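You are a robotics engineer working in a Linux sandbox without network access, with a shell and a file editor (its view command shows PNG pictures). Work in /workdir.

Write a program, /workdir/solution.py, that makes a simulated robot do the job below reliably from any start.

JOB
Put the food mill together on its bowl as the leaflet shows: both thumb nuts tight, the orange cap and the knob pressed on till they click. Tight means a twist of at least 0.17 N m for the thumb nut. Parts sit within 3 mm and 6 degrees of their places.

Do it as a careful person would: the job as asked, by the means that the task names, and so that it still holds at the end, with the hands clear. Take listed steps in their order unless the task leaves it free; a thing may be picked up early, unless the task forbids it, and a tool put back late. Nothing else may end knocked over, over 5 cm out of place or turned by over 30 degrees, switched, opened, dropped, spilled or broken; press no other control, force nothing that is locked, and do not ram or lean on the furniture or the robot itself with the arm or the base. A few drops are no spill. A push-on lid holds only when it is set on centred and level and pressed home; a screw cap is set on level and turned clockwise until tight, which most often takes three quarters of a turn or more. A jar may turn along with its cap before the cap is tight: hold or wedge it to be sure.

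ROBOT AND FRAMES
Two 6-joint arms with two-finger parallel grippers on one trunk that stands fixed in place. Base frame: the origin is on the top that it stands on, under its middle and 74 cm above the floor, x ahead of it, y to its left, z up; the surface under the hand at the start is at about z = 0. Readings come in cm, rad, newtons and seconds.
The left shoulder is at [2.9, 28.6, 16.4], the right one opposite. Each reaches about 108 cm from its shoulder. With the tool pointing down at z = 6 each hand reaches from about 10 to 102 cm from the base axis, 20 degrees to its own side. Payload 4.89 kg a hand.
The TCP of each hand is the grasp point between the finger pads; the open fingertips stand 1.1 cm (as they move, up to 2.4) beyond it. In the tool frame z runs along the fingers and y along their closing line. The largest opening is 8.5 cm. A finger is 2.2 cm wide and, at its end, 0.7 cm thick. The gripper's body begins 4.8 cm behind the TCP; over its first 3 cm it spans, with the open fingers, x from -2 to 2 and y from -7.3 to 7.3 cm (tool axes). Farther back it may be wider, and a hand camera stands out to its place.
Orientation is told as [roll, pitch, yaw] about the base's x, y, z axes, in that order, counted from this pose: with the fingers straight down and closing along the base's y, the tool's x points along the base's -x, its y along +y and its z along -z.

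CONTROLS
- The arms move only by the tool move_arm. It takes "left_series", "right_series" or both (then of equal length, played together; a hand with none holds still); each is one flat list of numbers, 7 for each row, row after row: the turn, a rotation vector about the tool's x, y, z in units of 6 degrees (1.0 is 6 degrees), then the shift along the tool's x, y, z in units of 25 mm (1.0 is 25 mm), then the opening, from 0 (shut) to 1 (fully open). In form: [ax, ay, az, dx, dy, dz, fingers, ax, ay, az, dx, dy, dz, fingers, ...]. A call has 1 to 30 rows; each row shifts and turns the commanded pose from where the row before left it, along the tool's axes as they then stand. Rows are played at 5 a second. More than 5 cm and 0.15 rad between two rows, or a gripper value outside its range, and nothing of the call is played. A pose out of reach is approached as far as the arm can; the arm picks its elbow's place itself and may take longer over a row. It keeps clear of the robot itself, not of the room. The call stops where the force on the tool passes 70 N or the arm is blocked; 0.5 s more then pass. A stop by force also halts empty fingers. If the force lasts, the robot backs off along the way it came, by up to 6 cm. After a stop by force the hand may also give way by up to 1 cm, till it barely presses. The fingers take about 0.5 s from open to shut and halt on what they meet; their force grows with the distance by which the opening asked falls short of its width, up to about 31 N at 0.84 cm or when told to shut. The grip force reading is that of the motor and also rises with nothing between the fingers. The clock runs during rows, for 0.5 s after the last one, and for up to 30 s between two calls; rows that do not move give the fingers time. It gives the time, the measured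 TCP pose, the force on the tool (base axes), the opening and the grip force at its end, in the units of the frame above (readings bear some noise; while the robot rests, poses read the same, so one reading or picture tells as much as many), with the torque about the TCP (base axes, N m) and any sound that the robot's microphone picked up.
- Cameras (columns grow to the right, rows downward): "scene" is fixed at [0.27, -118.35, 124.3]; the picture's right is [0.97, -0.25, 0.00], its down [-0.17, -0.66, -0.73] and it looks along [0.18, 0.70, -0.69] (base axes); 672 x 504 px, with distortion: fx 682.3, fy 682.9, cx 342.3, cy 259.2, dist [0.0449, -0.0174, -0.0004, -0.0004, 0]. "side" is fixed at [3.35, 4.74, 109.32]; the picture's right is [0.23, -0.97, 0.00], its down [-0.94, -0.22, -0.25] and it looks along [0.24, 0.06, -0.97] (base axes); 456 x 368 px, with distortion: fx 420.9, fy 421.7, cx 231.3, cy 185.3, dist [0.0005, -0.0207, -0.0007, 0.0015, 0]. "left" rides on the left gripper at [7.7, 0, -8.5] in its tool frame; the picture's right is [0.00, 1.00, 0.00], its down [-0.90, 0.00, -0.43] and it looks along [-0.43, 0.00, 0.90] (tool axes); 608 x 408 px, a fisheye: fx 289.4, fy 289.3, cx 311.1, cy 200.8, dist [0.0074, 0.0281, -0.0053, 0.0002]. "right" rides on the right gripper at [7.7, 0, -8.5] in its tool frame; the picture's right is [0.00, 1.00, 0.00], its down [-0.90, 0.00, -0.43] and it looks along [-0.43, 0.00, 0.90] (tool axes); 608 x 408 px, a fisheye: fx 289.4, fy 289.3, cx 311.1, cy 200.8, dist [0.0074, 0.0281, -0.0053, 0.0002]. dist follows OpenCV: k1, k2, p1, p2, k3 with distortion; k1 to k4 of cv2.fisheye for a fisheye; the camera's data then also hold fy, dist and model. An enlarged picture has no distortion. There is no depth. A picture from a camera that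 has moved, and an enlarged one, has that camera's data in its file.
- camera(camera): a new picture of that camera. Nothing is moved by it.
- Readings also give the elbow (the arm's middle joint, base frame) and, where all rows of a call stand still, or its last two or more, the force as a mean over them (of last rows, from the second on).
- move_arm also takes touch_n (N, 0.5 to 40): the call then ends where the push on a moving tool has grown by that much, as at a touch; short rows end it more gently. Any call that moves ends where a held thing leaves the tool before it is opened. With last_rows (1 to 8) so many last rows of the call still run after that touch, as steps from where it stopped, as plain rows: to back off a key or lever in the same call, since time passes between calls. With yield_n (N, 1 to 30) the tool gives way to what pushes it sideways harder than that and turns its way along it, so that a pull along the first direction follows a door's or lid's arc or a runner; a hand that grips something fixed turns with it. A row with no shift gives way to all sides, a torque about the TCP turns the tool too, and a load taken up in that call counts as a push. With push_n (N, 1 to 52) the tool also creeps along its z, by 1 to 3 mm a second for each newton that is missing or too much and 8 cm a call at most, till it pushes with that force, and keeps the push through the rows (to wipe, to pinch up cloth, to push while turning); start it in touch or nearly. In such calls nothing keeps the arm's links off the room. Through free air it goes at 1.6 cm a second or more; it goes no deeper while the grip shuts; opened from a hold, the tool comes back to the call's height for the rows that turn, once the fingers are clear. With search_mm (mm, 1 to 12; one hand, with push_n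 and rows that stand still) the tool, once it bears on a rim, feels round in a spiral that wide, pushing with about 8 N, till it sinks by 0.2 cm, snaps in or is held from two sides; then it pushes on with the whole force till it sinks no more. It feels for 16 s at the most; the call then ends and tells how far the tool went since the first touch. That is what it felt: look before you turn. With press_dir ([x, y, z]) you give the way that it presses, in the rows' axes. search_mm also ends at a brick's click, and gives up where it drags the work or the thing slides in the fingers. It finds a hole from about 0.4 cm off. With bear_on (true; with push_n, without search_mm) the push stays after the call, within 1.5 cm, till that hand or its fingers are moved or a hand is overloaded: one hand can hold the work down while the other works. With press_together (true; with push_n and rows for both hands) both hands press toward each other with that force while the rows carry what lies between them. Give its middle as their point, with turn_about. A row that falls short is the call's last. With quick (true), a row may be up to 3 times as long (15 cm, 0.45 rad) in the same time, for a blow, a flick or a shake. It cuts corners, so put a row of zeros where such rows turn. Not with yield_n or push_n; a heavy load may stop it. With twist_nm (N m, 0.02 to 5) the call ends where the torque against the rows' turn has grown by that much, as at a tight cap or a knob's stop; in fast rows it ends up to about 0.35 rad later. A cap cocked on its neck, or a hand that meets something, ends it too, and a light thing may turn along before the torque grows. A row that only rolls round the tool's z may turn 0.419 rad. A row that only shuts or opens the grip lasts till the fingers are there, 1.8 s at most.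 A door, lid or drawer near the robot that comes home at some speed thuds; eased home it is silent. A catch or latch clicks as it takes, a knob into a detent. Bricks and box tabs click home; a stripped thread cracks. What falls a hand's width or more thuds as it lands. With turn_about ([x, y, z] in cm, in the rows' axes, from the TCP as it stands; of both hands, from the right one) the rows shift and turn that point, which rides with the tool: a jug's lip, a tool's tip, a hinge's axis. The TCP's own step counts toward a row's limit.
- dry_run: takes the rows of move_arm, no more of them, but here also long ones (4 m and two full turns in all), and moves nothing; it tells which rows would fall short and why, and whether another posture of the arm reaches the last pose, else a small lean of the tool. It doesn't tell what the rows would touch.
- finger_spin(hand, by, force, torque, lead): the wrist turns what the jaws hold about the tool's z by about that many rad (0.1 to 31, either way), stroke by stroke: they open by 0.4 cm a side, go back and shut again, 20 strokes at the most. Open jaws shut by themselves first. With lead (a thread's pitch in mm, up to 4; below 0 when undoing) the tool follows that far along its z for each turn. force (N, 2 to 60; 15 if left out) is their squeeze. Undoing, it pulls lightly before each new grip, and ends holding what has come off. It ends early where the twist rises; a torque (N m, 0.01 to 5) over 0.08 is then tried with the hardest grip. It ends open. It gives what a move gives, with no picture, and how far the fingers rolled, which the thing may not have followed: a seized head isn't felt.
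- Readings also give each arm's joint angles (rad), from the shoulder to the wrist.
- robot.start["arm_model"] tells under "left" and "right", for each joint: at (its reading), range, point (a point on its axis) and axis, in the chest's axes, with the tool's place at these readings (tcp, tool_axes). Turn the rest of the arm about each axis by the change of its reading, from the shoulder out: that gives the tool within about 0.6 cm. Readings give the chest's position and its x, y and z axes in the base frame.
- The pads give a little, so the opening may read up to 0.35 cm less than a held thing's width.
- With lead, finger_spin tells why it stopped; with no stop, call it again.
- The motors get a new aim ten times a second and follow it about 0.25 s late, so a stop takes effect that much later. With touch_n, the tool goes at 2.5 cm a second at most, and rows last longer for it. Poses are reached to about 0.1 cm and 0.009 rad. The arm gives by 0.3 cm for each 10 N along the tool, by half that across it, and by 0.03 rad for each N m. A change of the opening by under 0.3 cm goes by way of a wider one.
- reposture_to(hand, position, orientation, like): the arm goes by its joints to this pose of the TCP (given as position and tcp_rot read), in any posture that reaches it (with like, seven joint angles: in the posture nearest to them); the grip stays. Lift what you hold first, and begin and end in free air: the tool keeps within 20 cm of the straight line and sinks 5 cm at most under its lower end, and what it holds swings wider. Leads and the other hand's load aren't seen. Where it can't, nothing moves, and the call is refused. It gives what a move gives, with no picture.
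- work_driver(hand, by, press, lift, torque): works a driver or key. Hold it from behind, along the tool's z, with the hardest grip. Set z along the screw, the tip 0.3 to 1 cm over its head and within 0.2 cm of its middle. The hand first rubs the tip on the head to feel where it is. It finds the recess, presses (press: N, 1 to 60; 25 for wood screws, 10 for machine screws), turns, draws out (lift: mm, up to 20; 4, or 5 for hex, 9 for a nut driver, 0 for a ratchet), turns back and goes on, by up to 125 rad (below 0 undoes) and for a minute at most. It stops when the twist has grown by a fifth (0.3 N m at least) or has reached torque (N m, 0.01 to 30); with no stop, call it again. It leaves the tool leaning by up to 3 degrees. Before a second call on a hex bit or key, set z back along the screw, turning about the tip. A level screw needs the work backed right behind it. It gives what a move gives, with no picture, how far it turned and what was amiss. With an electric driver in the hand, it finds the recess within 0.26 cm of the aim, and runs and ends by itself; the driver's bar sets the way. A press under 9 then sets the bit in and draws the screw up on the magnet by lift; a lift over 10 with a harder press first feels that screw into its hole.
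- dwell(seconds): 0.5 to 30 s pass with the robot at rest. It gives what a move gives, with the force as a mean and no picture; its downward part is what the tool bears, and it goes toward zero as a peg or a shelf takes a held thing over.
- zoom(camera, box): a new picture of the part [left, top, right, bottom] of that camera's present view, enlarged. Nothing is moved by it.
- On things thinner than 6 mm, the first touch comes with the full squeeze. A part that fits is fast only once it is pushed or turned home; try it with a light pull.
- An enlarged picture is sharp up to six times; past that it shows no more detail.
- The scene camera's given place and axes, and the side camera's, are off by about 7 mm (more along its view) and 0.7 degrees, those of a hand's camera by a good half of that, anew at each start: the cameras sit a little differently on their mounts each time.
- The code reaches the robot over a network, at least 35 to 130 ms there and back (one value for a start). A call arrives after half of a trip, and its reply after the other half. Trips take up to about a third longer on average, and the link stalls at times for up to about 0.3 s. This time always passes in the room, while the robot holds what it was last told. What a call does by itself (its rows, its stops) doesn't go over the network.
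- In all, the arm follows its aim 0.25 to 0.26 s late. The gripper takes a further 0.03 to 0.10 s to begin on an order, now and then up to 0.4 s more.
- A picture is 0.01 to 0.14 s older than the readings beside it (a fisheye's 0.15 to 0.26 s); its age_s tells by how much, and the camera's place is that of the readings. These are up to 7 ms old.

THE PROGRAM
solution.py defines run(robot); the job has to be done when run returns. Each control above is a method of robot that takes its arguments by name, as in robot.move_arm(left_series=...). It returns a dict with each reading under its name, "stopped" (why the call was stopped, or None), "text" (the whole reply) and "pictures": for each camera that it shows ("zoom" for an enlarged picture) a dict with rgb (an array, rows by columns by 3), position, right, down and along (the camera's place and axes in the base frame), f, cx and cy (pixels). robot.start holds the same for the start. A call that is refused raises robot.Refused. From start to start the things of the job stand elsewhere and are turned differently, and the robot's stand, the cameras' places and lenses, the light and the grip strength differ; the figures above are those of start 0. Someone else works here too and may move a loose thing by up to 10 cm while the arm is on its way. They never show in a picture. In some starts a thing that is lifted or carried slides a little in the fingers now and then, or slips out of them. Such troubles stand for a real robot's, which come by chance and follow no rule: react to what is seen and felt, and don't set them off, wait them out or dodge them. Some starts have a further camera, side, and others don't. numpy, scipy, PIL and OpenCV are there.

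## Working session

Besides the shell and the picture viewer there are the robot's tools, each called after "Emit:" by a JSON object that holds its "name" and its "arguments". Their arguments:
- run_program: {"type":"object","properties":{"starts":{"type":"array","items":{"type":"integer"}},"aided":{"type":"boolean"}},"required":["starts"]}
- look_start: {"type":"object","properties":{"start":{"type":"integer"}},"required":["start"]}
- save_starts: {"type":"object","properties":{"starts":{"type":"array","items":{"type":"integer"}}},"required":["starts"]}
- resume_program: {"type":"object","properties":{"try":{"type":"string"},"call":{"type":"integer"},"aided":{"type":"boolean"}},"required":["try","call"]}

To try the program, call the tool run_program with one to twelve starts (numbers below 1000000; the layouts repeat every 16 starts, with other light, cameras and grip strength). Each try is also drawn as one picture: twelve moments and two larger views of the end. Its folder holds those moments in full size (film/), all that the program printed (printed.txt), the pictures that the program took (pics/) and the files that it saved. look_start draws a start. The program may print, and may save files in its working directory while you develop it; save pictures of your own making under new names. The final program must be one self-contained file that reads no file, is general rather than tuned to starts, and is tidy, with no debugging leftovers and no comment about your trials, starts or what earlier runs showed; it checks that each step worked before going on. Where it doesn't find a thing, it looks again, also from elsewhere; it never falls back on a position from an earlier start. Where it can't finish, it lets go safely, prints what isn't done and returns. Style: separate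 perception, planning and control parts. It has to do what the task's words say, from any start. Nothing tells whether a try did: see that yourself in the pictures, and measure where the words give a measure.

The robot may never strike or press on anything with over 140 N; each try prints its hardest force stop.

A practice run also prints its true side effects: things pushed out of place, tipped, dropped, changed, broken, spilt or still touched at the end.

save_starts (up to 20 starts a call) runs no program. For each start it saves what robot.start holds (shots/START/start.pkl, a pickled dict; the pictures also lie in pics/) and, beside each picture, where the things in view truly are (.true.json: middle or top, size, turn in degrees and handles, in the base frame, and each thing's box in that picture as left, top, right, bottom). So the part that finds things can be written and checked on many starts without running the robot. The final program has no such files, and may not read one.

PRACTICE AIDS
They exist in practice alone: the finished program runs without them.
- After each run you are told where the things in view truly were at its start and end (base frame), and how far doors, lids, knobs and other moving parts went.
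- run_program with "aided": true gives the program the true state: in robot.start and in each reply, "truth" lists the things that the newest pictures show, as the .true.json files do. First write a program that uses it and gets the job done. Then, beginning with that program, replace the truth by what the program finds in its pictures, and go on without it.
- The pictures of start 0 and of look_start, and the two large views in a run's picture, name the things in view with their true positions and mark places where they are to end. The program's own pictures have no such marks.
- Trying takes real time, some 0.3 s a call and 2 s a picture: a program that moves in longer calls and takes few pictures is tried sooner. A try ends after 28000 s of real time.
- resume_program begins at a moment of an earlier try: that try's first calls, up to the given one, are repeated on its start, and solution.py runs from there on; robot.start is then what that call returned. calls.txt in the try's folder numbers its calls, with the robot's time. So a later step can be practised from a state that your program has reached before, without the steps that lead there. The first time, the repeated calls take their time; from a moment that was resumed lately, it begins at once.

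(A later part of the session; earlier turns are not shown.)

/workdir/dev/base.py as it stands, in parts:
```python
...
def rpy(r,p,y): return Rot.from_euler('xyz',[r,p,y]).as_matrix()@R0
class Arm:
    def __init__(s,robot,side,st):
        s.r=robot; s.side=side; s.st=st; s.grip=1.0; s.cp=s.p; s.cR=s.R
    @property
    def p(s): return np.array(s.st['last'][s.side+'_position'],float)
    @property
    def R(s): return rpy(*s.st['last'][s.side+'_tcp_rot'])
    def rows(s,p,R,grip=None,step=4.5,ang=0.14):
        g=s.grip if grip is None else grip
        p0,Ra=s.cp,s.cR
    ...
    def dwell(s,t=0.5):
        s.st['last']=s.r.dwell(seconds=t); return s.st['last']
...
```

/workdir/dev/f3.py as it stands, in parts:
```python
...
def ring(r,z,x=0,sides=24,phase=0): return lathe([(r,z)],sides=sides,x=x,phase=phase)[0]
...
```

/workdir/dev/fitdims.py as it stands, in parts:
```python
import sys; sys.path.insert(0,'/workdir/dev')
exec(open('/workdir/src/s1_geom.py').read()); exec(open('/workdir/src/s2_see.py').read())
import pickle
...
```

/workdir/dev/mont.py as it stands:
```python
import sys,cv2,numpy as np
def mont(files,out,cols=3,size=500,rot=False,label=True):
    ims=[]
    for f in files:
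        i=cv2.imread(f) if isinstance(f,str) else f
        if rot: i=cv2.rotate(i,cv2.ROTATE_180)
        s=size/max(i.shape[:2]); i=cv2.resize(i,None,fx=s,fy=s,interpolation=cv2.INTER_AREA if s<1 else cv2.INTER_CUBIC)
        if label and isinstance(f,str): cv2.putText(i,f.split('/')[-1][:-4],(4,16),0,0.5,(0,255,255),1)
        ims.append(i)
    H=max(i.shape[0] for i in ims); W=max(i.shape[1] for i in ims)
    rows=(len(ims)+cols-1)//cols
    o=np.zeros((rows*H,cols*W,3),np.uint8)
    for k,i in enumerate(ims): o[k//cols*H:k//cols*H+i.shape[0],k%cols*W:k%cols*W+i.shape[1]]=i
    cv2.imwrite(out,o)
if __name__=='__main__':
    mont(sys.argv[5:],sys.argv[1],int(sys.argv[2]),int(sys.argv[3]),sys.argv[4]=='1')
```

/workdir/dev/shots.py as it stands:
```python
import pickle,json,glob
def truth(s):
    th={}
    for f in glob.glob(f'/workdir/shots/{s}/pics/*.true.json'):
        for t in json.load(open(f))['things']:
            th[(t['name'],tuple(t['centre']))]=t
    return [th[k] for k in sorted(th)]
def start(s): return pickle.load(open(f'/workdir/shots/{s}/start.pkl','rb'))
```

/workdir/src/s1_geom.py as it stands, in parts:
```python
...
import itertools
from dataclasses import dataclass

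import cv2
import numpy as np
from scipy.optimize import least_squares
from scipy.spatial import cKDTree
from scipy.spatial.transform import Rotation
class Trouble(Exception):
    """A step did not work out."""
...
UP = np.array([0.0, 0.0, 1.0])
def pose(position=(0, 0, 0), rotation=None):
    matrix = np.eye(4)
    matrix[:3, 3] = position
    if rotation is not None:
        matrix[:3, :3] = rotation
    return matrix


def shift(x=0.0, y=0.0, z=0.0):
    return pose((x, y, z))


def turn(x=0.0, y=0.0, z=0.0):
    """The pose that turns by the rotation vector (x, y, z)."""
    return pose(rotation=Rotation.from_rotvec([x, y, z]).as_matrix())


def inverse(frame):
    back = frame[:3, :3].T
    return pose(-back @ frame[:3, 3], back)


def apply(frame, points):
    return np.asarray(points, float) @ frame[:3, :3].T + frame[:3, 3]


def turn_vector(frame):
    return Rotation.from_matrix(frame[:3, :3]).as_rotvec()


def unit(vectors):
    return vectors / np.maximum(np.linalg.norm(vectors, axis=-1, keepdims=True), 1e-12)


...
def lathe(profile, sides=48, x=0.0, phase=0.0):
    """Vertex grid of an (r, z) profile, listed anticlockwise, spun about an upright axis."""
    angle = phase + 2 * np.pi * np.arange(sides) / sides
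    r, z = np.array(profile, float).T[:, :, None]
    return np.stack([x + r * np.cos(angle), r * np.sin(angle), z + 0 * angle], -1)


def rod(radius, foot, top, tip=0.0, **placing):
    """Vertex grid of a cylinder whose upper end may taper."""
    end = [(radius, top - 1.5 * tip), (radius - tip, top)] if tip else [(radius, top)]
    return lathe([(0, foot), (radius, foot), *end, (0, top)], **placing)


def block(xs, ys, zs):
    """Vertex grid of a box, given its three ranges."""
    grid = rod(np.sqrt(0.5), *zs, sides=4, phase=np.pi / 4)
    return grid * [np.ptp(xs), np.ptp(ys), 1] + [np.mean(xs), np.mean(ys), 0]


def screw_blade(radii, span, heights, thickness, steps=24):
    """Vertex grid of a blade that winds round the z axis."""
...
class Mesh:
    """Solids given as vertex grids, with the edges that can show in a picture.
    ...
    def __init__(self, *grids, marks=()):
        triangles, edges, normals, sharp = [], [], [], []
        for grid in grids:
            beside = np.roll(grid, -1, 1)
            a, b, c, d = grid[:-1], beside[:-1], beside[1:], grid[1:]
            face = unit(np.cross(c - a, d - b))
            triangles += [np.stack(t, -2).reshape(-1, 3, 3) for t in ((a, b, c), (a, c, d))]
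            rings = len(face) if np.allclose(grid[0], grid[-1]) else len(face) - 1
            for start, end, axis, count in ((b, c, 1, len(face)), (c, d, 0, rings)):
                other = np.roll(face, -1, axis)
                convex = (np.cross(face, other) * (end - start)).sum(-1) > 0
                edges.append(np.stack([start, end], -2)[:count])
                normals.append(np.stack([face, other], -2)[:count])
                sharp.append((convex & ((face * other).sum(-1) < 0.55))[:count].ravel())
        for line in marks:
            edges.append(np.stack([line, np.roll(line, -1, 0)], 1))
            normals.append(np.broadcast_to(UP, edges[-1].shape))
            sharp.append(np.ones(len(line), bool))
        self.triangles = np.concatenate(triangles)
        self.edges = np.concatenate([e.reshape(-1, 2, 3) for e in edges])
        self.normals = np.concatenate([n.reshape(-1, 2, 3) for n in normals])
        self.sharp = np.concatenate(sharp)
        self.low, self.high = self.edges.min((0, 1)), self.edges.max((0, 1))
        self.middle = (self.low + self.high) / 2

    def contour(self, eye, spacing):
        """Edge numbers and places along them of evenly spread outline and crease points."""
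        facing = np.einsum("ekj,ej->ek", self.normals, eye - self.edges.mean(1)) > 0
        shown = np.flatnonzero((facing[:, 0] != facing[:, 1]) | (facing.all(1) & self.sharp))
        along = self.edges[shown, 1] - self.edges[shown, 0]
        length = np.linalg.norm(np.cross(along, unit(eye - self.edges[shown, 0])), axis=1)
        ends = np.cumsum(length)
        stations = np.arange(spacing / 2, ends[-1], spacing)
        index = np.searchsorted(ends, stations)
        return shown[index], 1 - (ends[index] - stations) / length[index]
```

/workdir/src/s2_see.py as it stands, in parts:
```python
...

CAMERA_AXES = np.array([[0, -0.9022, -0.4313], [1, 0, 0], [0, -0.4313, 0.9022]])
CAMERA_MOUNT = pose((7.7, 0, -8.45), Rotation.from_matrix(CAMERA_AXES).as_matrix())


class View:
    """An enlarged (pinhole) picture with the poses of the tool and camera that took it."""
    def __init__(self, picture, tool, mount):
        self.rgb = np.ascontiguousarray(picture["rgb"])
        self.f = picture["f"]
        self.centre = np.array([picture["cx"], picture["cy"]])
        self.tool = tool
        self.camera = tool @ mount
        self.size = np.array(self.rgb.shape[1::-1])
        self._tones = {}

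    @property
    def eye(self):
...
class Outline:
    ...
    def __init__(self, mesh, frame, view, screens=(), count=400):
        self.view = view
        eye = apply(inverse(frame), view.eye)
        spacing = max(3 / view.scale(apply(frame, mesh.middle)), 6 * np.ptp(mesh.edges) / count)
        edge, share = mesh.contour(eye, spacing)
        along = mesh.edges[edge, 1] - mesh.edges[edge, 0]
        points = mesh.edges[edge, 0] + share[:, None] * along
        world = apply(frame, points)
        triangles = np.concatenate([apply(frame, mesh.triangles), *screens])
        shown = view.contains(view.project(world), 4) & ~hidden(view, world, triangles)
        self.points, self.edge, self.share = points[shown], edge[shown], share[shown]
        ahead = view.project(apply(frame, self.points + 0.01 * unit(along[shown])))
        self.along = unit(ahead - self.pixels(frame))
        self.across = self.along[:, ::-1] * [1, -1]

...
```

View /workdir/v/a.png

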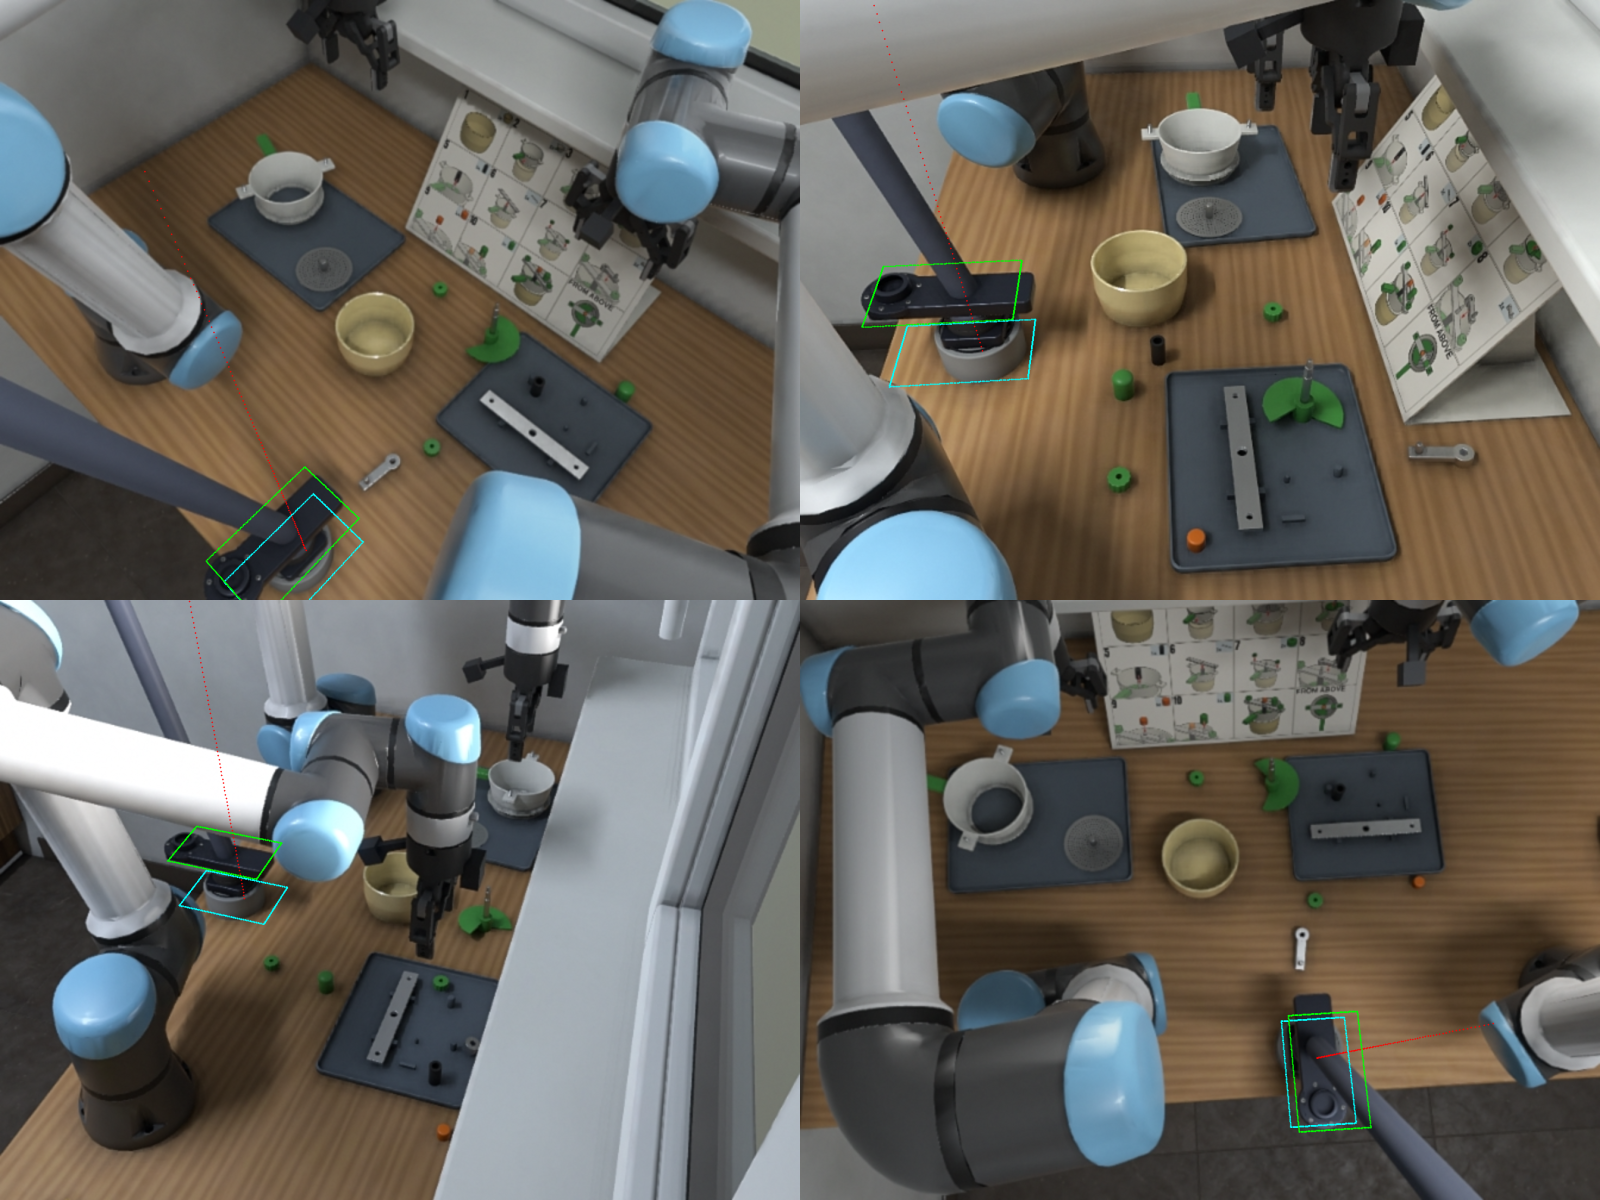

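```bash
cd /workdir && df -h . | tail -1 && ls runs/007_start0/pics | head -8 && python3 - <<'E'
import re
s=open('src/s1_geom.py').read()
s=s.replace('''def block(xs, ys, zs):''','''def ring(radius, z, **placing):
    return lathe([(radius, z)], **placing)[0]


def tube(inner, outer, foot, top, **placing):
    return lathe([(inner, foot), (outer, foot), (outer, top), (inner, top), (inner, foot)], **placing)


def fluted(grid, flutes, depth):
    angle = np.arctan2(grid[..., 1:2], grid[..., :1])
    return grid * (1 - depth * np.sin(flutes * angle / 2) ** 2 * [1, 1, 0])


def block(xs, ys, zs):''')
s=s.replace('''        self.middle = (self.low + self.high) / 2

''','''        self.middle = (self.low + self.high) / 2
        self.radius = np.linalg.norm(self.edges - self.middle, axis=-1).max()

    @cached_property
    def cloud(self):
        """Points all over the surface, about 3 mm apart."""
        a, b, c = self.triangles.transpose(1, 0, 2)
        counts = np.ceil(20 * np.linalg.norm(np.cross(b - a, c - a), axis=1)).astype(int)
        corners = np.repeat(self.triangles, counts, axis=0)
        shares = np.random.default_rng(0).dirichlet([0.6] * 3, len(corners))
        points = np.einsum("nk,nkj->nj", shares, corners)
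        return points[np.unique(np.round(points / 0.3), axis=0, return_index=True)[1]]

''')
s=s.replace("from dataclasses import dataclass\n","from dataclasses import dataclass\nfrom functools import cached_property\n")
s=s.replace("from scipy.optimize import least_squares\n","from scipy.sparse.csgraph import dijkstra\n")
open('src/s1_geom.py','w').write(s)
E
cat > src/s1b_parts.py <<'E'


@dataclass(eq=False)
class Part:
    """A kind of thing on the bench. Its origin is at the foot of its axis."""

    name: str
    mesh: Mesh
    tint: str
    period: float = 0.0  # the turn about its axis that leaves it unchanged; 0 if it is round
    width: float = 0.0  # between the fingers
    grip_height: float = 0.0
    grip_depths: tuple = ()  # how far the fingertips may reach past that height, best first
    travel: float = 0.0  # from first meeting the mill to its seat
    other_rests: tuple = ()  # how it can lie after a fall


@dataclass(eq=False)
class Thing:
    """One thing on the bench, where it is believed to be and where it belongs."""

    part: Part
    host: "Thing" = None
    seat: np.ndarray = None  # its place in the host's frame
    pose: np.ndarray = None
    seated: bool = False

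    @property
    def middle(self):
        return apply(self.pose, self.part.mesh.middle)


def lying(height, angle=np.pi / 2):
    return shift(z=height) @ turn(y=angle)


def tray_mesh(length, width):
    x, y = length / 2, width / 2
    corners = np.array([[1, 1, 0], [-1, 1, 0], [-1, -1, 0], [1, -1, 0]])
    profile = [(-x, 0), (0, 0), (0, 1.2), (-0.5, 1.2), (-0.6, 0.4), (-y, 0.4)]
    return Mesh(np.array([corners * [max(x + r, 0), max(y + r, 0), 0] + z * UP for r, z in profile]))


STUD = 7.7
HEX = {"sides": 6, "phase": np.pi / 6}

BOWL = Part("bowl", Mesh(lathe(
    [(0, 0), (4.9, 0), (6.03, 3.4), (6.06, 7), (5.7, 6.95), (5.7, 3.4), (5.1, 0.44), (0, 0.44)])), "cream")
HOPPER = Part("hopper", Mesh(
    lathe([(4.4, 0), (5.12, 0), (5.42, 1.82), (6.33, 1.82), (6.33, 2.2), (5.45, 2.2), (6.58, 7),
           (6.34, 7), (5, 0.4), (4.4, 0.4), (4.4, 0)]),
    block((6.42, 8.98), (-1.2, 1.2), (6.38, 6.98)), block((-8.98, -6.42), (-1.2, 1.2), (6.38, 6.98)),
    rod(0.3, 6.9, 8.32, 0.1, sides=16, x=STUD), rod(0.3, 6.9, 8.32, 0.1, sides=16, x=-STUD),
    block((-1.07, 1.07), (-13.5, -6.2), (4.6, 5.9))),
    "white", 2 * np.pi, width=0.3, grip_height=7.0, grip_depths=(2.8,), travel=1.9)
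SIEVE = Part("sieve disc", Mesh(rod(4.9, 0, 0.3), rod(0.6, 0.1, 2.5, 0.12, sides=24)),
             "steel", width=1.2, grip_height=1.7, grip_depths=(1.0, 0.5), travel=7.0)
PADDLE = Part("paddle", Mesh(
    screw_blade((0.9, 4.6), np.radians([60, 300]), (0.33, 2.17), 0.2), rod(1.1, 0, 2.65, sides=24),
    rod(0.495, 1, 6.92, sides=16), rod(0.46, 6.8, 8.34, **HEX), rod(0.32, 8.2, 9.35, 0.1, sides=16)),
    "green", 2 * np.pi, width=1.0, grip_height=5.4, grip_depths=(1.5, 0.8), travel=6.5,
    other_rests=tuple(lying(4.4, 2.08) @ turn(z=a) for a in np.radians([-90, 90, 135, 180, 225])))
SLEEVE = Part("sleeve", Mesh(tube(0.54, 0.88, 0, 3.5, sides=32)),
              "black", width=1.76, grip_height=2.3, grip_depths=(1.0, 0.5), travel=6.7,
              other_rests=(lying(0.88),))
BRIDGE = Part("bridge bar", Mesh(
    block((-9.1, 9.1), (-1.2, 1.2), (0, 0.6)),
    marks=[ring(0.53, 0.6), ring(0.38, 0.6, x=STUD), ring(0.38, 0.6, x=-STUD)]),
    "steel", np.pi, width=2.4, grip_height=0.3, grip_depths=(0.7, 0.1), travel=3.1)
NUT = Part("thumb nut", Mesh(fluted(tube(0.36, 1.24, 0.4, 1.6), 12, 0.08), tube(0.36, 0.7, 0, 0.42, sides=24)),
           "green", np.pi / 6, width=2.4, grip_height=1.1, grip_depths=(0.75, 0.45, 0.15), travel=0.8,
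           other_rests=(lying(1.2), lying(1.6, np.pi)))
CRANK = Part("crank", Mesh(
    rod(1.1, 0, 1.43, sides=32), block((0.7, 5.7), (-0.78, 0.78), (0.72, 1.33)),
    rod(0.39, 1.2, 2.85, 0.1, sides=16, x=4.6), marks=[ring(0.5, 1.43, **HEX)]),
    "steel", 2 * np.pi, width=2.2, grip_height=0.9, grip_depths=(0.65, 0.3), travel=2.5)
CAP = Part("orange cap", Mesh(lathe([(0, 0), (0.9, 0), (0.9, 1.45), (0.85, 1.56), (0.75, 1.6), (0, 1.6)], 32)),
           "orange", width=1.8, grip_height=1.1, grip_depths=(0.8, 0.45, 0.15), travel=1.0,
           other_rests=(lying(0.9), lying(1.6, np.pi)))
KNOB = Part("knob", Mesh(lathe([(0, 0), (1.22, 0), (1.24, 2.8), (1.1, 3.05), (0.7, 3.22), (0, 3.3)], 32)),
            "green", width=2.45, grip_height=1.9, grip_depths=(1.3, 0.5), travel=1.5,
            other_rests=(lying(1.23),))
LARGE_TRAY = Part("large tray", tray_mesh(30, 22), "blue", np.pi)
SMALL_TRAY = Part("small tray", tray_mesh(25, 22), "blue", np.pi)


def mill_things():
    """The bowl and the parts that go on it, in the leaflet's order."""
    bowl = Thing(BOWL)
    hopper = Thing(HOPPER, bowl, shift(z=5.18))
    sieve = Thing(SIEVE, hopper, shift(z=0.4))
    paddle = Thing(PADDLE, sieve, shift(z=0.3))
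    sleeve = Thing(SLEEVE, paddle, shift(z=2.65))
    bridge = Thing(BRIDGE, hopper, shift(z=7.0))
    nuts = [Thing(NUT, hopper, shift(x, 0, 7.6)) for x in (STUD, -STUD)]
    crank = Thing(CRANK, paddle, shift(z=6.92))
    cap = Thing(CAP, crank, shift(z=1.43))
    knob = Thing(KNOB, crank, shift(4.6, 0, 1.33))
    return [bowl, hopper, sieve, paddle, sleeve, bridge, *nuts, crank, cap, knob]
E
cat > src/s3_plan.py <<'E'


# =============================================================================
# Planning: kinematics, clearance, routes, viewpoints and grips
# =============================================================================

FULL_OPENING = 8.54
FINGERS_DOWN = turn(y=np.pi)


def fingertip(width):
    """How far the fingertips stand beyond the TCP at this opening."""
    return 2.4 - 1.3 * ((width - 0.8) / 7.7) ** 2


def hand_balls(width):
    """Rows of x, y, z and radius that fill the hand, in the tool frame."""
    y, tip = width / 2, fingertip(width)
    half = [(x, y + 0.38, tip - 0.38, 0.38) for x in (-0.8, 0, 0.8)]
    half += [(x, y + 0.65, tip - z, 0.65) for x in (-0.5, 0.5) for z in (1.05, 1.9, 2.8, 3.7)]
    half += [(x, y + 1.0, tip - 5.5, 1.1) for x in (-1, 1)]
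    half += [(0, y + 1.9, tip - 5.3, 1.4), (0, min(y + 3.2, 5.9), tip - 7, 1.7), (0, 4.6, -7.6, 2.6)]
    body = [(0, 0, -7.2, 2.6), (0, 0, -10, 4.6), (8.5, 0, -10.2, 3.4), (5.5, 0, -11.5, 2.8), (-4.7, 0, -10, 3.2)]
    return np.concatenate([half, np.multiply(half, [1, -1, 1, 1]), body])


class Arm:
    """One arm with its elbow up.

    A state holds the TCP's position, the level part of the tool's z and the last joint's angle,
    so that a straight line between two states never runs into that joint's limit.
    """

    UPPER, FORE, OFFSET, WRIST, TOOL = 42.5, 39.2, 13.4, 10.0, 24.2
    ROLL_LIMIT = 2.95

    def __init__(self, base):
        self.base = np.asarray(base, float)

    def skeleton(self, positions, axes):
        """The wrist's centre and link, the joints before it, and whether the arm reaches."""
        side = -np.sign(self.base[1])
        centre = positions - self.TOOL * axes
        x, y, _ = (centre - self.base).T
        span = np.hypot(x, y)
        heading = np.arctan2(y, x) - side * np.arcsin(np.minimum(self.OFFSET / span, 1))
        ahead = np.stack([np.cos(heading), np.sin(heading), 0 * heading], 1)
        left = np.cross(UP, ahead)
        link = np.cross(axes, left)
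        wrist = centre - self.WRIST * unit(link) - self.OFFSET * side * left
        out, height = ((wrist - self.base) * ahead).sum(1), wrist[:, 2] - self.base[2]
        reach = np.hypot(out, height)
        fold = (self.UPPER ** 2 + reach ** 2 - self.FORE ** 2) / (2 * self.UPPER * reach)
        rise = np.arctan2(height, out) + np.arccos(np.clip(fold, -1, 1))
        elbow = self.base + self.UPPER * (np.cos(rise)[:, None] * ahead + np.sin(rise)[:, None] * UP)
        reached = ((span > self.OFFSET + 4) & (reach > 14) & (reach < self.UPPER + self.FORE - 3)
                   & (rise < 2.9) & (np.linalg.norm(link, axis=1) > 0.4) & (axes[:, 2] < -0.3))
        return centre, unit(link), wrist, elbow, side * left, reached

    def states(self, tools):
        positions, axes = tools[:, :3, 3], tools[:, :3, 2]
        zero = -self.skeleton(positions, axes)[1]
        x = tools[:, :3, 0]
        roll = np.arctan2((np.cross(zero, x) * axes).sum(1), (zero * x).sum(1))
        return np.column_stack([positions, axes[:, :2], roll])

    def tools(self, states):
        down = -np.sqrt(np.maximum(1 - (states[:, 3:5] ** 2).sum(1), 0))
        axes = unit(np.column_stack([states[:, 3:5], down]))
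        zero = -self.skeleton(states[:, :3], axes)[1]
        x = np.cos(states[:, 5:]) * zero + np.sin(states[:, 5:]) * np.cross(axes, zero)
        tools = np.tile(np.eye(4), (len(states), 1, 1))
        tools[:, :3] = np.stack([x, np.cross(axes, x), axes, states[:, :3]], -1)
        return tools

    def balls(self, tools, width):
        """For each tool pose, balls that fill the upper arm, forearm, wrist and hand."""
        axes = tools[:, :3, 2]
        centre, link, wrist, elbow, inward, reached = self.skeleton(tools[:, :3, 3], axes)
        base = np.broadcast_to(self.base, elbow.shape)

        def chain(start, end, count, radius):
            points = np.linspace(start, end, count, axis=1)
            return np.concatenate([points, np.full((len(points), count, 1), radius)], -1)

        upper = [chain(base - 12 * UP, base, 3, 7.0), chain(base, base + 15 * inward, 3, 6.5),
                 chain(base + 13.8 * inward, elbow + 13.8 * inward, 10, 5.0),
                 chain(elbow, elbow + 15 * inward, 3, 6.5)]
        fore = [chain(elbow, wrist, 9, 4.5)]
        joint = [chain(wrist - 2 * inward, wrist + 13 * inward, 4, 4.6),
                 chain(centre - 12 * link, centre, 4, 4.6), chain(centre - 2 * axes, centre + 11 * axes, 4, 4.6)]
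        local = hand_balls(width)
        hand = np.tile(local, (len(tools), 1, 1))
        hand[..., :3] = np.einsum("nij,kj->nki", tools[:, :3, :3], local[:, :3]) + tools[:, None, :3, 3]
        reached &= np.abs(self.states(tools)[:, 5]) < self.ROLL_LIMIT
        return [np.concatenate(group, 1) for group in (upper, fore, joint)] + [hand], reached


def ball_gaps(first, second):
    apart = np.linalg.norm(first[:, :, None, :3] - second[:, None, :, :3], axis=-1)
    return (apart - first[:, :, None, 3] - second[:, None, :, 3]).min((1, 2))


@dataclass
class Room:
    """The fixed surroundings. Until they are measured, they are taken to be close."""

    back: float = 62.0
    left: float = 58.0
    leaflet: np.ndarray = None  # middle of its foot edge, with x pointing to the wall

    SILL_DEPTH, SILL_HEIGHTS = 23.0, (34.5, 39.5)
    LEAFLET_SIZE, LEAFLET_LEAN = (42.0, 32.7), 0.625

    def boxes(self):
        """Frames with the lower and upper corners of the boxes in them."""
        far, base = 300, np.eye(4)
        boxes = [(base, (-far, -far, -far), (far, far, 0)),
                 (base, (self.back - 0.5, -far, 0), (far, far, far)),
                 (base, (-far, self.left - 1, 0), (far, far, far)),
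                 (base, (self.back - self.SILL_DEPTH, -far, self.SILL_HEIGHTS[0]), (far, far, self.SILL_HEIGHTS[1])),
                 (base, (-far, -6, 0), (9, 6, 11)), (base, (-far, -4, 0), (3, 4, far))]
        width, length = self.LEAFLET_SIZE
        if self.leaflet is None:
            foot, width = shift(x=self.back - self.SILL_DEPTH), far
        else:
            foot = self.leaflet
        face = foot @ turn(y=self.LEAFLET_LEAN)
        return boxes + [(face, (-0.3, -width / 2 - 0.3, 0), (20, width / 2 + 0.3, length + 0.5))]


class Space:
    """Tells how clear one arm is of the room, the things, the other arm and itself."""

    AMPLE = 3.0

    def __init__(self, arm, room, things, other_arm):
        self.arm, self.boxes, self.other_arm = arm, room.boxes(), other_arm
        clouds = [apply(thing.pose, thing.part.mesh.cloud) for thing in things]
        self.tree = cKDTree(np.concatenate([[-UP], *clouds]), balanced_tree=False, compact_nodes=False)

    def gaps_of(self, balls):
        """The clearance of each ball from the room and the things."""
        centres, radii = balls[..., :3], balls[..., 3]
        gaps = np.full(radii.shape, self.AMPLE)
        for frame, low, high in self.boxes:
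            local = apply(inverse(frame), centres)
            beyond = np.maximum(low - local, local - high)
            outside = np.linalg.norm(np.maximum(beyond, 0), axis=-1) + np.minimum(beyond.max(-1), 0)
            gaps = np.minimum(gaps, outside - radii)
        for chosen in (radii <= 1.5, radii > 1.5):
            near = chosen & (centres[..., 2] - radii < self.tree.maxes[2] + self.AMPLE)
            if near.any():
                distances = self.tree.query(centres[near], distance_upper_bound=radii[near].max() + self.AMPLE)[0]
                gaps[near] = np.minimum(gaps[near], distances - radii[near])
        return gaps

    def gaps(self, tools, width, load=None):
        """The clearance at each tool pose, given points of what the hand holds in the tool frame."""
        tools = np.reshape(tools, (-1, 4, 4))
        (upper, fore, joint, hand), reached = self.arm.balls(tools, width)
        bulk = np.concatenate([joint, hand[:, hand[0, :, 3] > 1.2], hand[:, :1]], 1)
        if load is not None:
            points = np.einsum("nij,kj->nki", tools[:, :3, :3], load) + tools[:, None, :3, 3]
            points = np.concatenate([points, np.full((*points.shape[:2], 1), 0.2)], -1)
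            hand, bulk = np.concatenate([hand, points], 1), np.concatenate([bulk, points[:, ::8]], 1)
        gaps = [self.gaps_of(np.concatenate([upper[:, 6:], fore, joint], 1)).min(1) - 0.5,
                self.gaps_of(hand).min(1),
                ball_gaps(bulk, upper) - 1, ball_gaps(bulk[:, joint.shape[1]:], fore) - 1,
                ball_gaps(np.concatenate([upper[:, -6:], fore, bulk], 1), self.other_arm[None]) - 2]
        return np.where(reached, np.min(gaps, 0), -self.AMPLE)


STATE_SCALE = np.array([1, 1, 1, 25, 25, 8])


def between(first, second, spacing):
    count = int(np.linalg.norm((second - first) * STATE_SCALE) / spacing) + 2
    return np.linspace(first, second, count)


def plan_route(space, start, goal, width, load=None, cruise=14.0, margin=1.8):
    """The corner states of a clear way between two tool poses, preferably at the cruising height."""
    ends = space.arm.states(np.array([start, goal]))
    ends[:, 5] = np.clip(ends[:, 5], 0.01 - Arm.ROLL_LIMIT, Arm.ROLL_LIMIT - 0.01)
    end_gaps = space.gaps(space.arm.tools(ends), width, load)

    def clear(states):
        away = np.linalg.norm((states[:, None] - ends) * STATE_SCALE, axis=-1)
        needed = np.minimum((end_gaps - 0.2 + 0.15 * away).min(1), margin)
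        return space.gaps(space.arm.tools(states), width, load) >= needed

    near_ends = [end * [1, 1, 1, lean, lean, 1] + [-back, 0, up, 0, 0, 0] for end in ends for lean in (1, 0)
                 for back in (0, 7, 15, 24) for up in (0, 3, 7, 12, 19)]
    scattered = np.random.default_rng(0).uniform([15, -45, 6, -0.5, -0.5, -2.5], [50, 45, 32, 0.5, 0.5, 2.5], (300, 6))
    for extra in (near_ends, np.concatenate([near_ends, scattered])):
        extra = np.unique(np.round(extra, 6), axis=0)
        nodes = np.concatenate([ends, extra[clear(extra)]])
        steps = nodes[:, None] - nodes
        shortfall = np.maximum(cruise - nodes[:, 2], 0)
        costs = (np.linalg.norm(steps * STATE_SCALE, axis=-1) + 3
                 + np.linalg.norm(steps[..., :2], axis=-1) * (shortfall[:, None] + shortfall) / 12)
        checked = set()
        for _ in range(400):
            before = dijkstra(costs, indices=1, return_predecessors=True)[1]
            if before[0] < 0:
                break
            path = [0]
            while path[-1] != 1:
                path.append(before[path[-1]])
            for a, b in zip(path, path[1:]):
                if (a, b) not in checked and not clear(between(nodes[a], nodes[b], 1.2)).all():
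                    costs[a, b] = costs[b, a] = np.inf
                    break
                checked.add((a, b))
            else:
                return nodes[path]
    raise Trouble("there is no clear way for the arm")


def plan_viewpoint(space, start, point, size, distance, tilt, width, avoid=()):
    """A tool pose near `start` that shows the point, from another side than the eyes to avoid."""
    off_axis = turn(x=0.15) @ shift(z=distance)
    tools = np.array([shift(*point) @ turn(z=azimuth) @ turn(x=np.pi + slant) @ inverse(CAMERA_MOUNT @ off_axis)
                      for slant in SLANTS for azimuth in np.radians(np.arange(0, 360, 15))])
    eyes = (tools @ CAMERA_MOUNT)[:, :3, 3]
    sights = unit(eyes - point)
    steps = space.arm.states(tools) - space.arm.states(start[None])
    costs = np.linalg.norm(steps * STATE_SCALE, axis=1) + 60 * np.abs(np.arccos(sights[:, 2]) - tilt)
    for eye in avoid:
        costs += 300 * np.maximum(0.6 - np.arccos(np.clip(sights @ unit(eye - point), -1, 1)), 0)
    line = point + np.linspace(size + 1.5, distance - 2, 12)[:, None, None] * sights
    hindrance = space.gaps_of(np.concatenate([line, np.zeros((*line.shape[:2], 1))], -1)).min(0)
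    gaps = space.gaps(tools, width)
    costs += 40 * np.maximum(1.4 - hindrance, 0) + 10 * (space.AMPLE - gaps)
    return tools[np.argmin(np.where(gaps > 1.5, costs, np.inf))] if (gaps > 1.5).any() else None


SLANTS = -np.radians([5, 20, 35, 50, 62])
E
cat > src/s4_ctrl.py <<'E'


# =============================================================================
# Control: moving, gripping, feeling and taking pictures
# =============================================================================

class Hand:
    """One arm with its gripper and camera. Each move starts from the measured pose."""

    def __init__(self, robot, side):
        self.robot, self.side = robot, side
        start = robot.start
        self.arm = Arm(np.add(start["chest position"], start["arm_model"][side]["point"][0]))
        self.lens = start["pictures"][side]
        self.mount = CAMERA_MOUNT
        self.opening = FULL_OPENING
        self.held = None
        self.held_at = None  # the held thing's pose in the tool frame
        self.read(start)

    def read(self, reply):
        rotation = Rotation.from_euler("xyz", reply[f"{self.side}_tcp_rot"]).as_matrix()
        self.pose = pose(reply[f"{self.side}_position"], rotation) @ FINGERS_DOWN
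        self.width = reply[f"{self.side}_gripper_width"]
        self.force = np.array(reply.get(f"{self.side}_mean force", reply[f"{self.side}_wrist_force"]))
        return reply

    def rows(self, tools):
        rows = []
        for before, after in zip([self.pose, *tools], tools):
            step = inverse(before) @ after
            rows.append([*turn_vector(step) / np.radians(6), *step[:3, 3] / 2.5, self.opening / FULL_OPENING])
        return rows

    def play(self, rows, **options):
        """Plays the rows and returns why they were stopped, or None."""
        for first in range(0, len(rows), 30):
            series = np.ravel(rows[first:first + 30]).tolist()
            reply = self.read(self.robot.move_arm(**{f"{self.side}_series": series}, **options))
            if any("out of reach" in key for key in reply):
                raise Trouble(f"the {self.side} arm fell short")
            if reply["stopped"]:
                return reply["stopped"]
        return None

    def line(self, goal, stride=2.0, **options):
        """Moves straight to the goal, by at most `stride` cm a row."""
        step = inverse(self.pose) @ goal
        swing = turn_vector(step)
        count = int(max(np.linalg.norm(step[:3, 3]) / stride, np.linalg.norm(swing) / 0.1)) + 1
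        shares = np.arange(1, count + 1) / count
        return self.play(self.rows([self.pose @ shift(*s * step[:3, 3]) @ turn(*s * swing) for s in shares]), **options)

    def follow(self, corners):
        """Moves along a planned route, pausing at its corners."""
        stride = 3.0 if self.held else 4.4
        tools = []
        for first, second in zip(corners, corners[1:]):
            fine = self.arm.tools(between(first, second, 0.5))
            steps = [inverse(a) @ b for a, b in zip(fine, fine[1:])]
            pace = max(max(np.linalg.norm(s[:3, 3]) / stride, np.linalg.norm(turn_vector(s)) / 0.135) for s in steps)
            count = int(pace * len(steps)) + 1
            tools += [*self.arm.tools(np.linspace(first, second, count + 1)[1:]), fine[-1]]
        stopped = self.play(self.rows([self.arm.tools(corners[:1])[0], *tools]))
        if stopped:
            raise Trouble(f"the {self.side} arm was stopped: {stopped}")

    def rest(self, seconds=0.5):
        self.read(self.robot.dwell(seconds=seconds))

    def settle(self, goal, tolerance=0.03):
        """Corrects what a move fell short by."""
        for _ in range(4):
            error = inverse(self.pose) @ goal
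            if np.linalg.norm(error[:3, 3]) < tolerance and np.linalg.norm(turn_vector(error)) < tolerance / 7:
                return
            self.play(self.rows([goal, goal, goal]))

    def set_opening(self, width):
        self.opening = float(np.clip(width, 0, FULL_OPENING))
        self.play(self.rows([self.pose] * 3))

    def look(self, point, radius, pause=0.5):
        """An enlarged picture of what lies within the radius of the point."""
        if pause:
            self.rest(pause)
        x, y, z = apply(inverse(self.pose @ self.mount), point)
        lens = self.lens
        angle = np.arctan2(np.hypot(x, y), z)
        pixel = np.array([lens["cx"], lens["cy"]]) + lens["f"] * angle * unit(np.array([x, y]))
        half = np.clip(lens["f"] * np.arctan2(radius, np.linalg.norm([x, y, z])), 40, 200)
        size = np.array(lens["rgb"].shape[1::-1]) - 1
        pixel = np.clip(pixel, half, size - half)
        box = np.round([*(pixel - half), *(pixel + half)]).astype(int).tolist()
        picture = self.robot.zoom(camera=self.side, box=box)["pictures"]["zoom"]
        axes = Rotation.from_matrix(np.column_stack([picture[k] for k in ("right", "down", "along")]))
        tool = pose(self.pose[:3, 3], axes.as_matrix() @ CAMERA_MOUNT[:3, :3].T)
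        view = View(picture, tool, self.mount)
        view.screen = apply(tool, hand_mesh(self.width).triangles)
        return view
E
python3 - <<'E'
s=open('/workdir/src/s2_see.py').read()
s=s.replace('''CAMERA_AXES = np.array([[0, -0.9022, -0.4313], [1, 0, 0], [0, -0.4313, 0.9022]])
CAMERA_MOUNT = pose((7.7, 0, -8.45), Rotation.from_matrix(CAMERA_AXES).as_matrix())
''','''CAMERA_MOUNT = shift(7.68, 0, -8.44) @ turn(y=-0.445) @ turn(z=np.pi / 2)
''')
s=s.replace('''        self._tones = {}

''','''        self.screen = np.zeros((0, 3, 3))  # triangles of what is in the way
        self._tones = {}

''',1)
s=s.replace("np.concatenate([apply(frame, mesh.triangles), *screens])","np.concatenate([apply(frame, mesh.triangles), view.screen, *screens])")
open('/workdir/src/s2_see.py','w').write(s)
s=open('/workdir/src/s3_plan.py').read()
s=s.replace('''class Arm:
''','''def hand_mesh(width):
    """What the hand hides from its own camera."""
    y, tip = width / 2, fingertip(width)
    pads = [block((-1.15, 1.15), sorted((side * (y - 0.1), side * (y + 1.4))), (tip - 4.5, tip)) for side in (-1, 1)]
    return Mesh(*pads, block((-2, 2), (-7.5, 7.5), (-8, tip - 4.4)))


class Arm:
''',1)
open('/workdir/src/s3_plan.py','w').write(s)
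E
cat > dev/lib.py <<'E'
import glob,sys,pickle,time
sys.path.insert(0,'/workdir/dev')
for f in sorted(glob.glob('/workdir/src/s*.py')): exec(compile(open(f).read(),f,'exec'))
np.set_printoptions(precision=3,suppress=True,linewidth=160)
from mont import mont
import shots
E
cd dev && python3 - <<'E'
from lib import *
print(CAMERA_MOUNT)
st=shots.start(0)
class R: start=st
for side in('left','right'):
    h=Hand(R,side); t=h.pose[None]; s=h.arm.states(t); print(s, np.abs(h.arm.tools(s)-t).max()); print([x[0] for x in h.arm.skeleton(t[:,:3,3],t[:,:3,2])], st[side+'_elbow'])
t=time.time()
for th in mill_things(): print(th.part.name,len(th.part.mesh.cloud),len(th.part.mesh.triangles),round(th.part.mesh.radius,1))
print(len(LARGE_TRAY.mesh.cloud),time.time()-t)
off_axis = turn(x=0.15) @ shift(z=18)
for sl in SLANTS[[0,2]]:
    T=turn(x=np.pi+sl)@inverse(CAMERA_MOUNT@off_axis); print(T, apply(inverse(T),[0,0,0]))
E
```

```text
/dev/vda        252G  1.7G   80G   3% /
000_left.json
000_left.png
000_right.json
000_right.png
000_scene.json
000_scene.png
000_side.json
000_side.png
[[ 0.    -0.903 -0.43   7.68 ]
 [ 1.     0.     0.     0.   ]
 [ 0.    -0.43   0.903 -8.44 ]
 [ 0.     0.     0.     1.   ]]
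[[43.3  19.5  31.38  0.    0.   -0.23]] 2.465190328815662e-32
[array([43.3 , 19.5 , 55.58]), array([ 0.974, -0.228,  0.   ]), array([36.619, 34.827, 55.58 ]), array([-1.462, 43.745, 58.215]), array([-0.228, -0.974,  0.   ]), np.True_] [-1.64, 43.14, 57.99]
[[ 44.96  -15.28   29.08    0.002   0.      0.314]] 1.1102230246251565e-16
[array([ 44.912, -15.28 ,  53.28 ]), array([0.951, 0.309, 0.002]), array([ 39.537, -31.113,  53.261]), array([  2.62 , -43.094,  58.762]), array([-0.309,  0.951,  0.   ]), np.True_] [2.56, -42.54, 58.73]
bowl 6917 672 7.0
hopper 6782 1288 10.5
sieve disc 1795 480 5.1
paddle 1481 612 7.0
sleeve 405 256 2.0
bridge bar 1179 24 9.2
thumb nut 270 576 1.5
thumb nut 270 576 1.5
crank 537 344 3.7
orange cap 156 320 1.2
knob 413 320 2.1
16051 0.4354383945465088
[[ 0.     1.     0.    -0.   ]
 [ 0.979 -0.     0.206 -4.205]
 [ 0.206  0.    -0.979  8.089]
 [ 0.     0.     0.     1.   ]] [ 2.447 -0.     8.782]
[[ 0.     1.     0.    -0.   ]
 [ 0.951 -0.    -0.311  0.403]
 [-0.311  0.    -0.951  9.108]
 [ 0.     0.     0.     1.   ]] [ 2.447 -0.     8.782]
```

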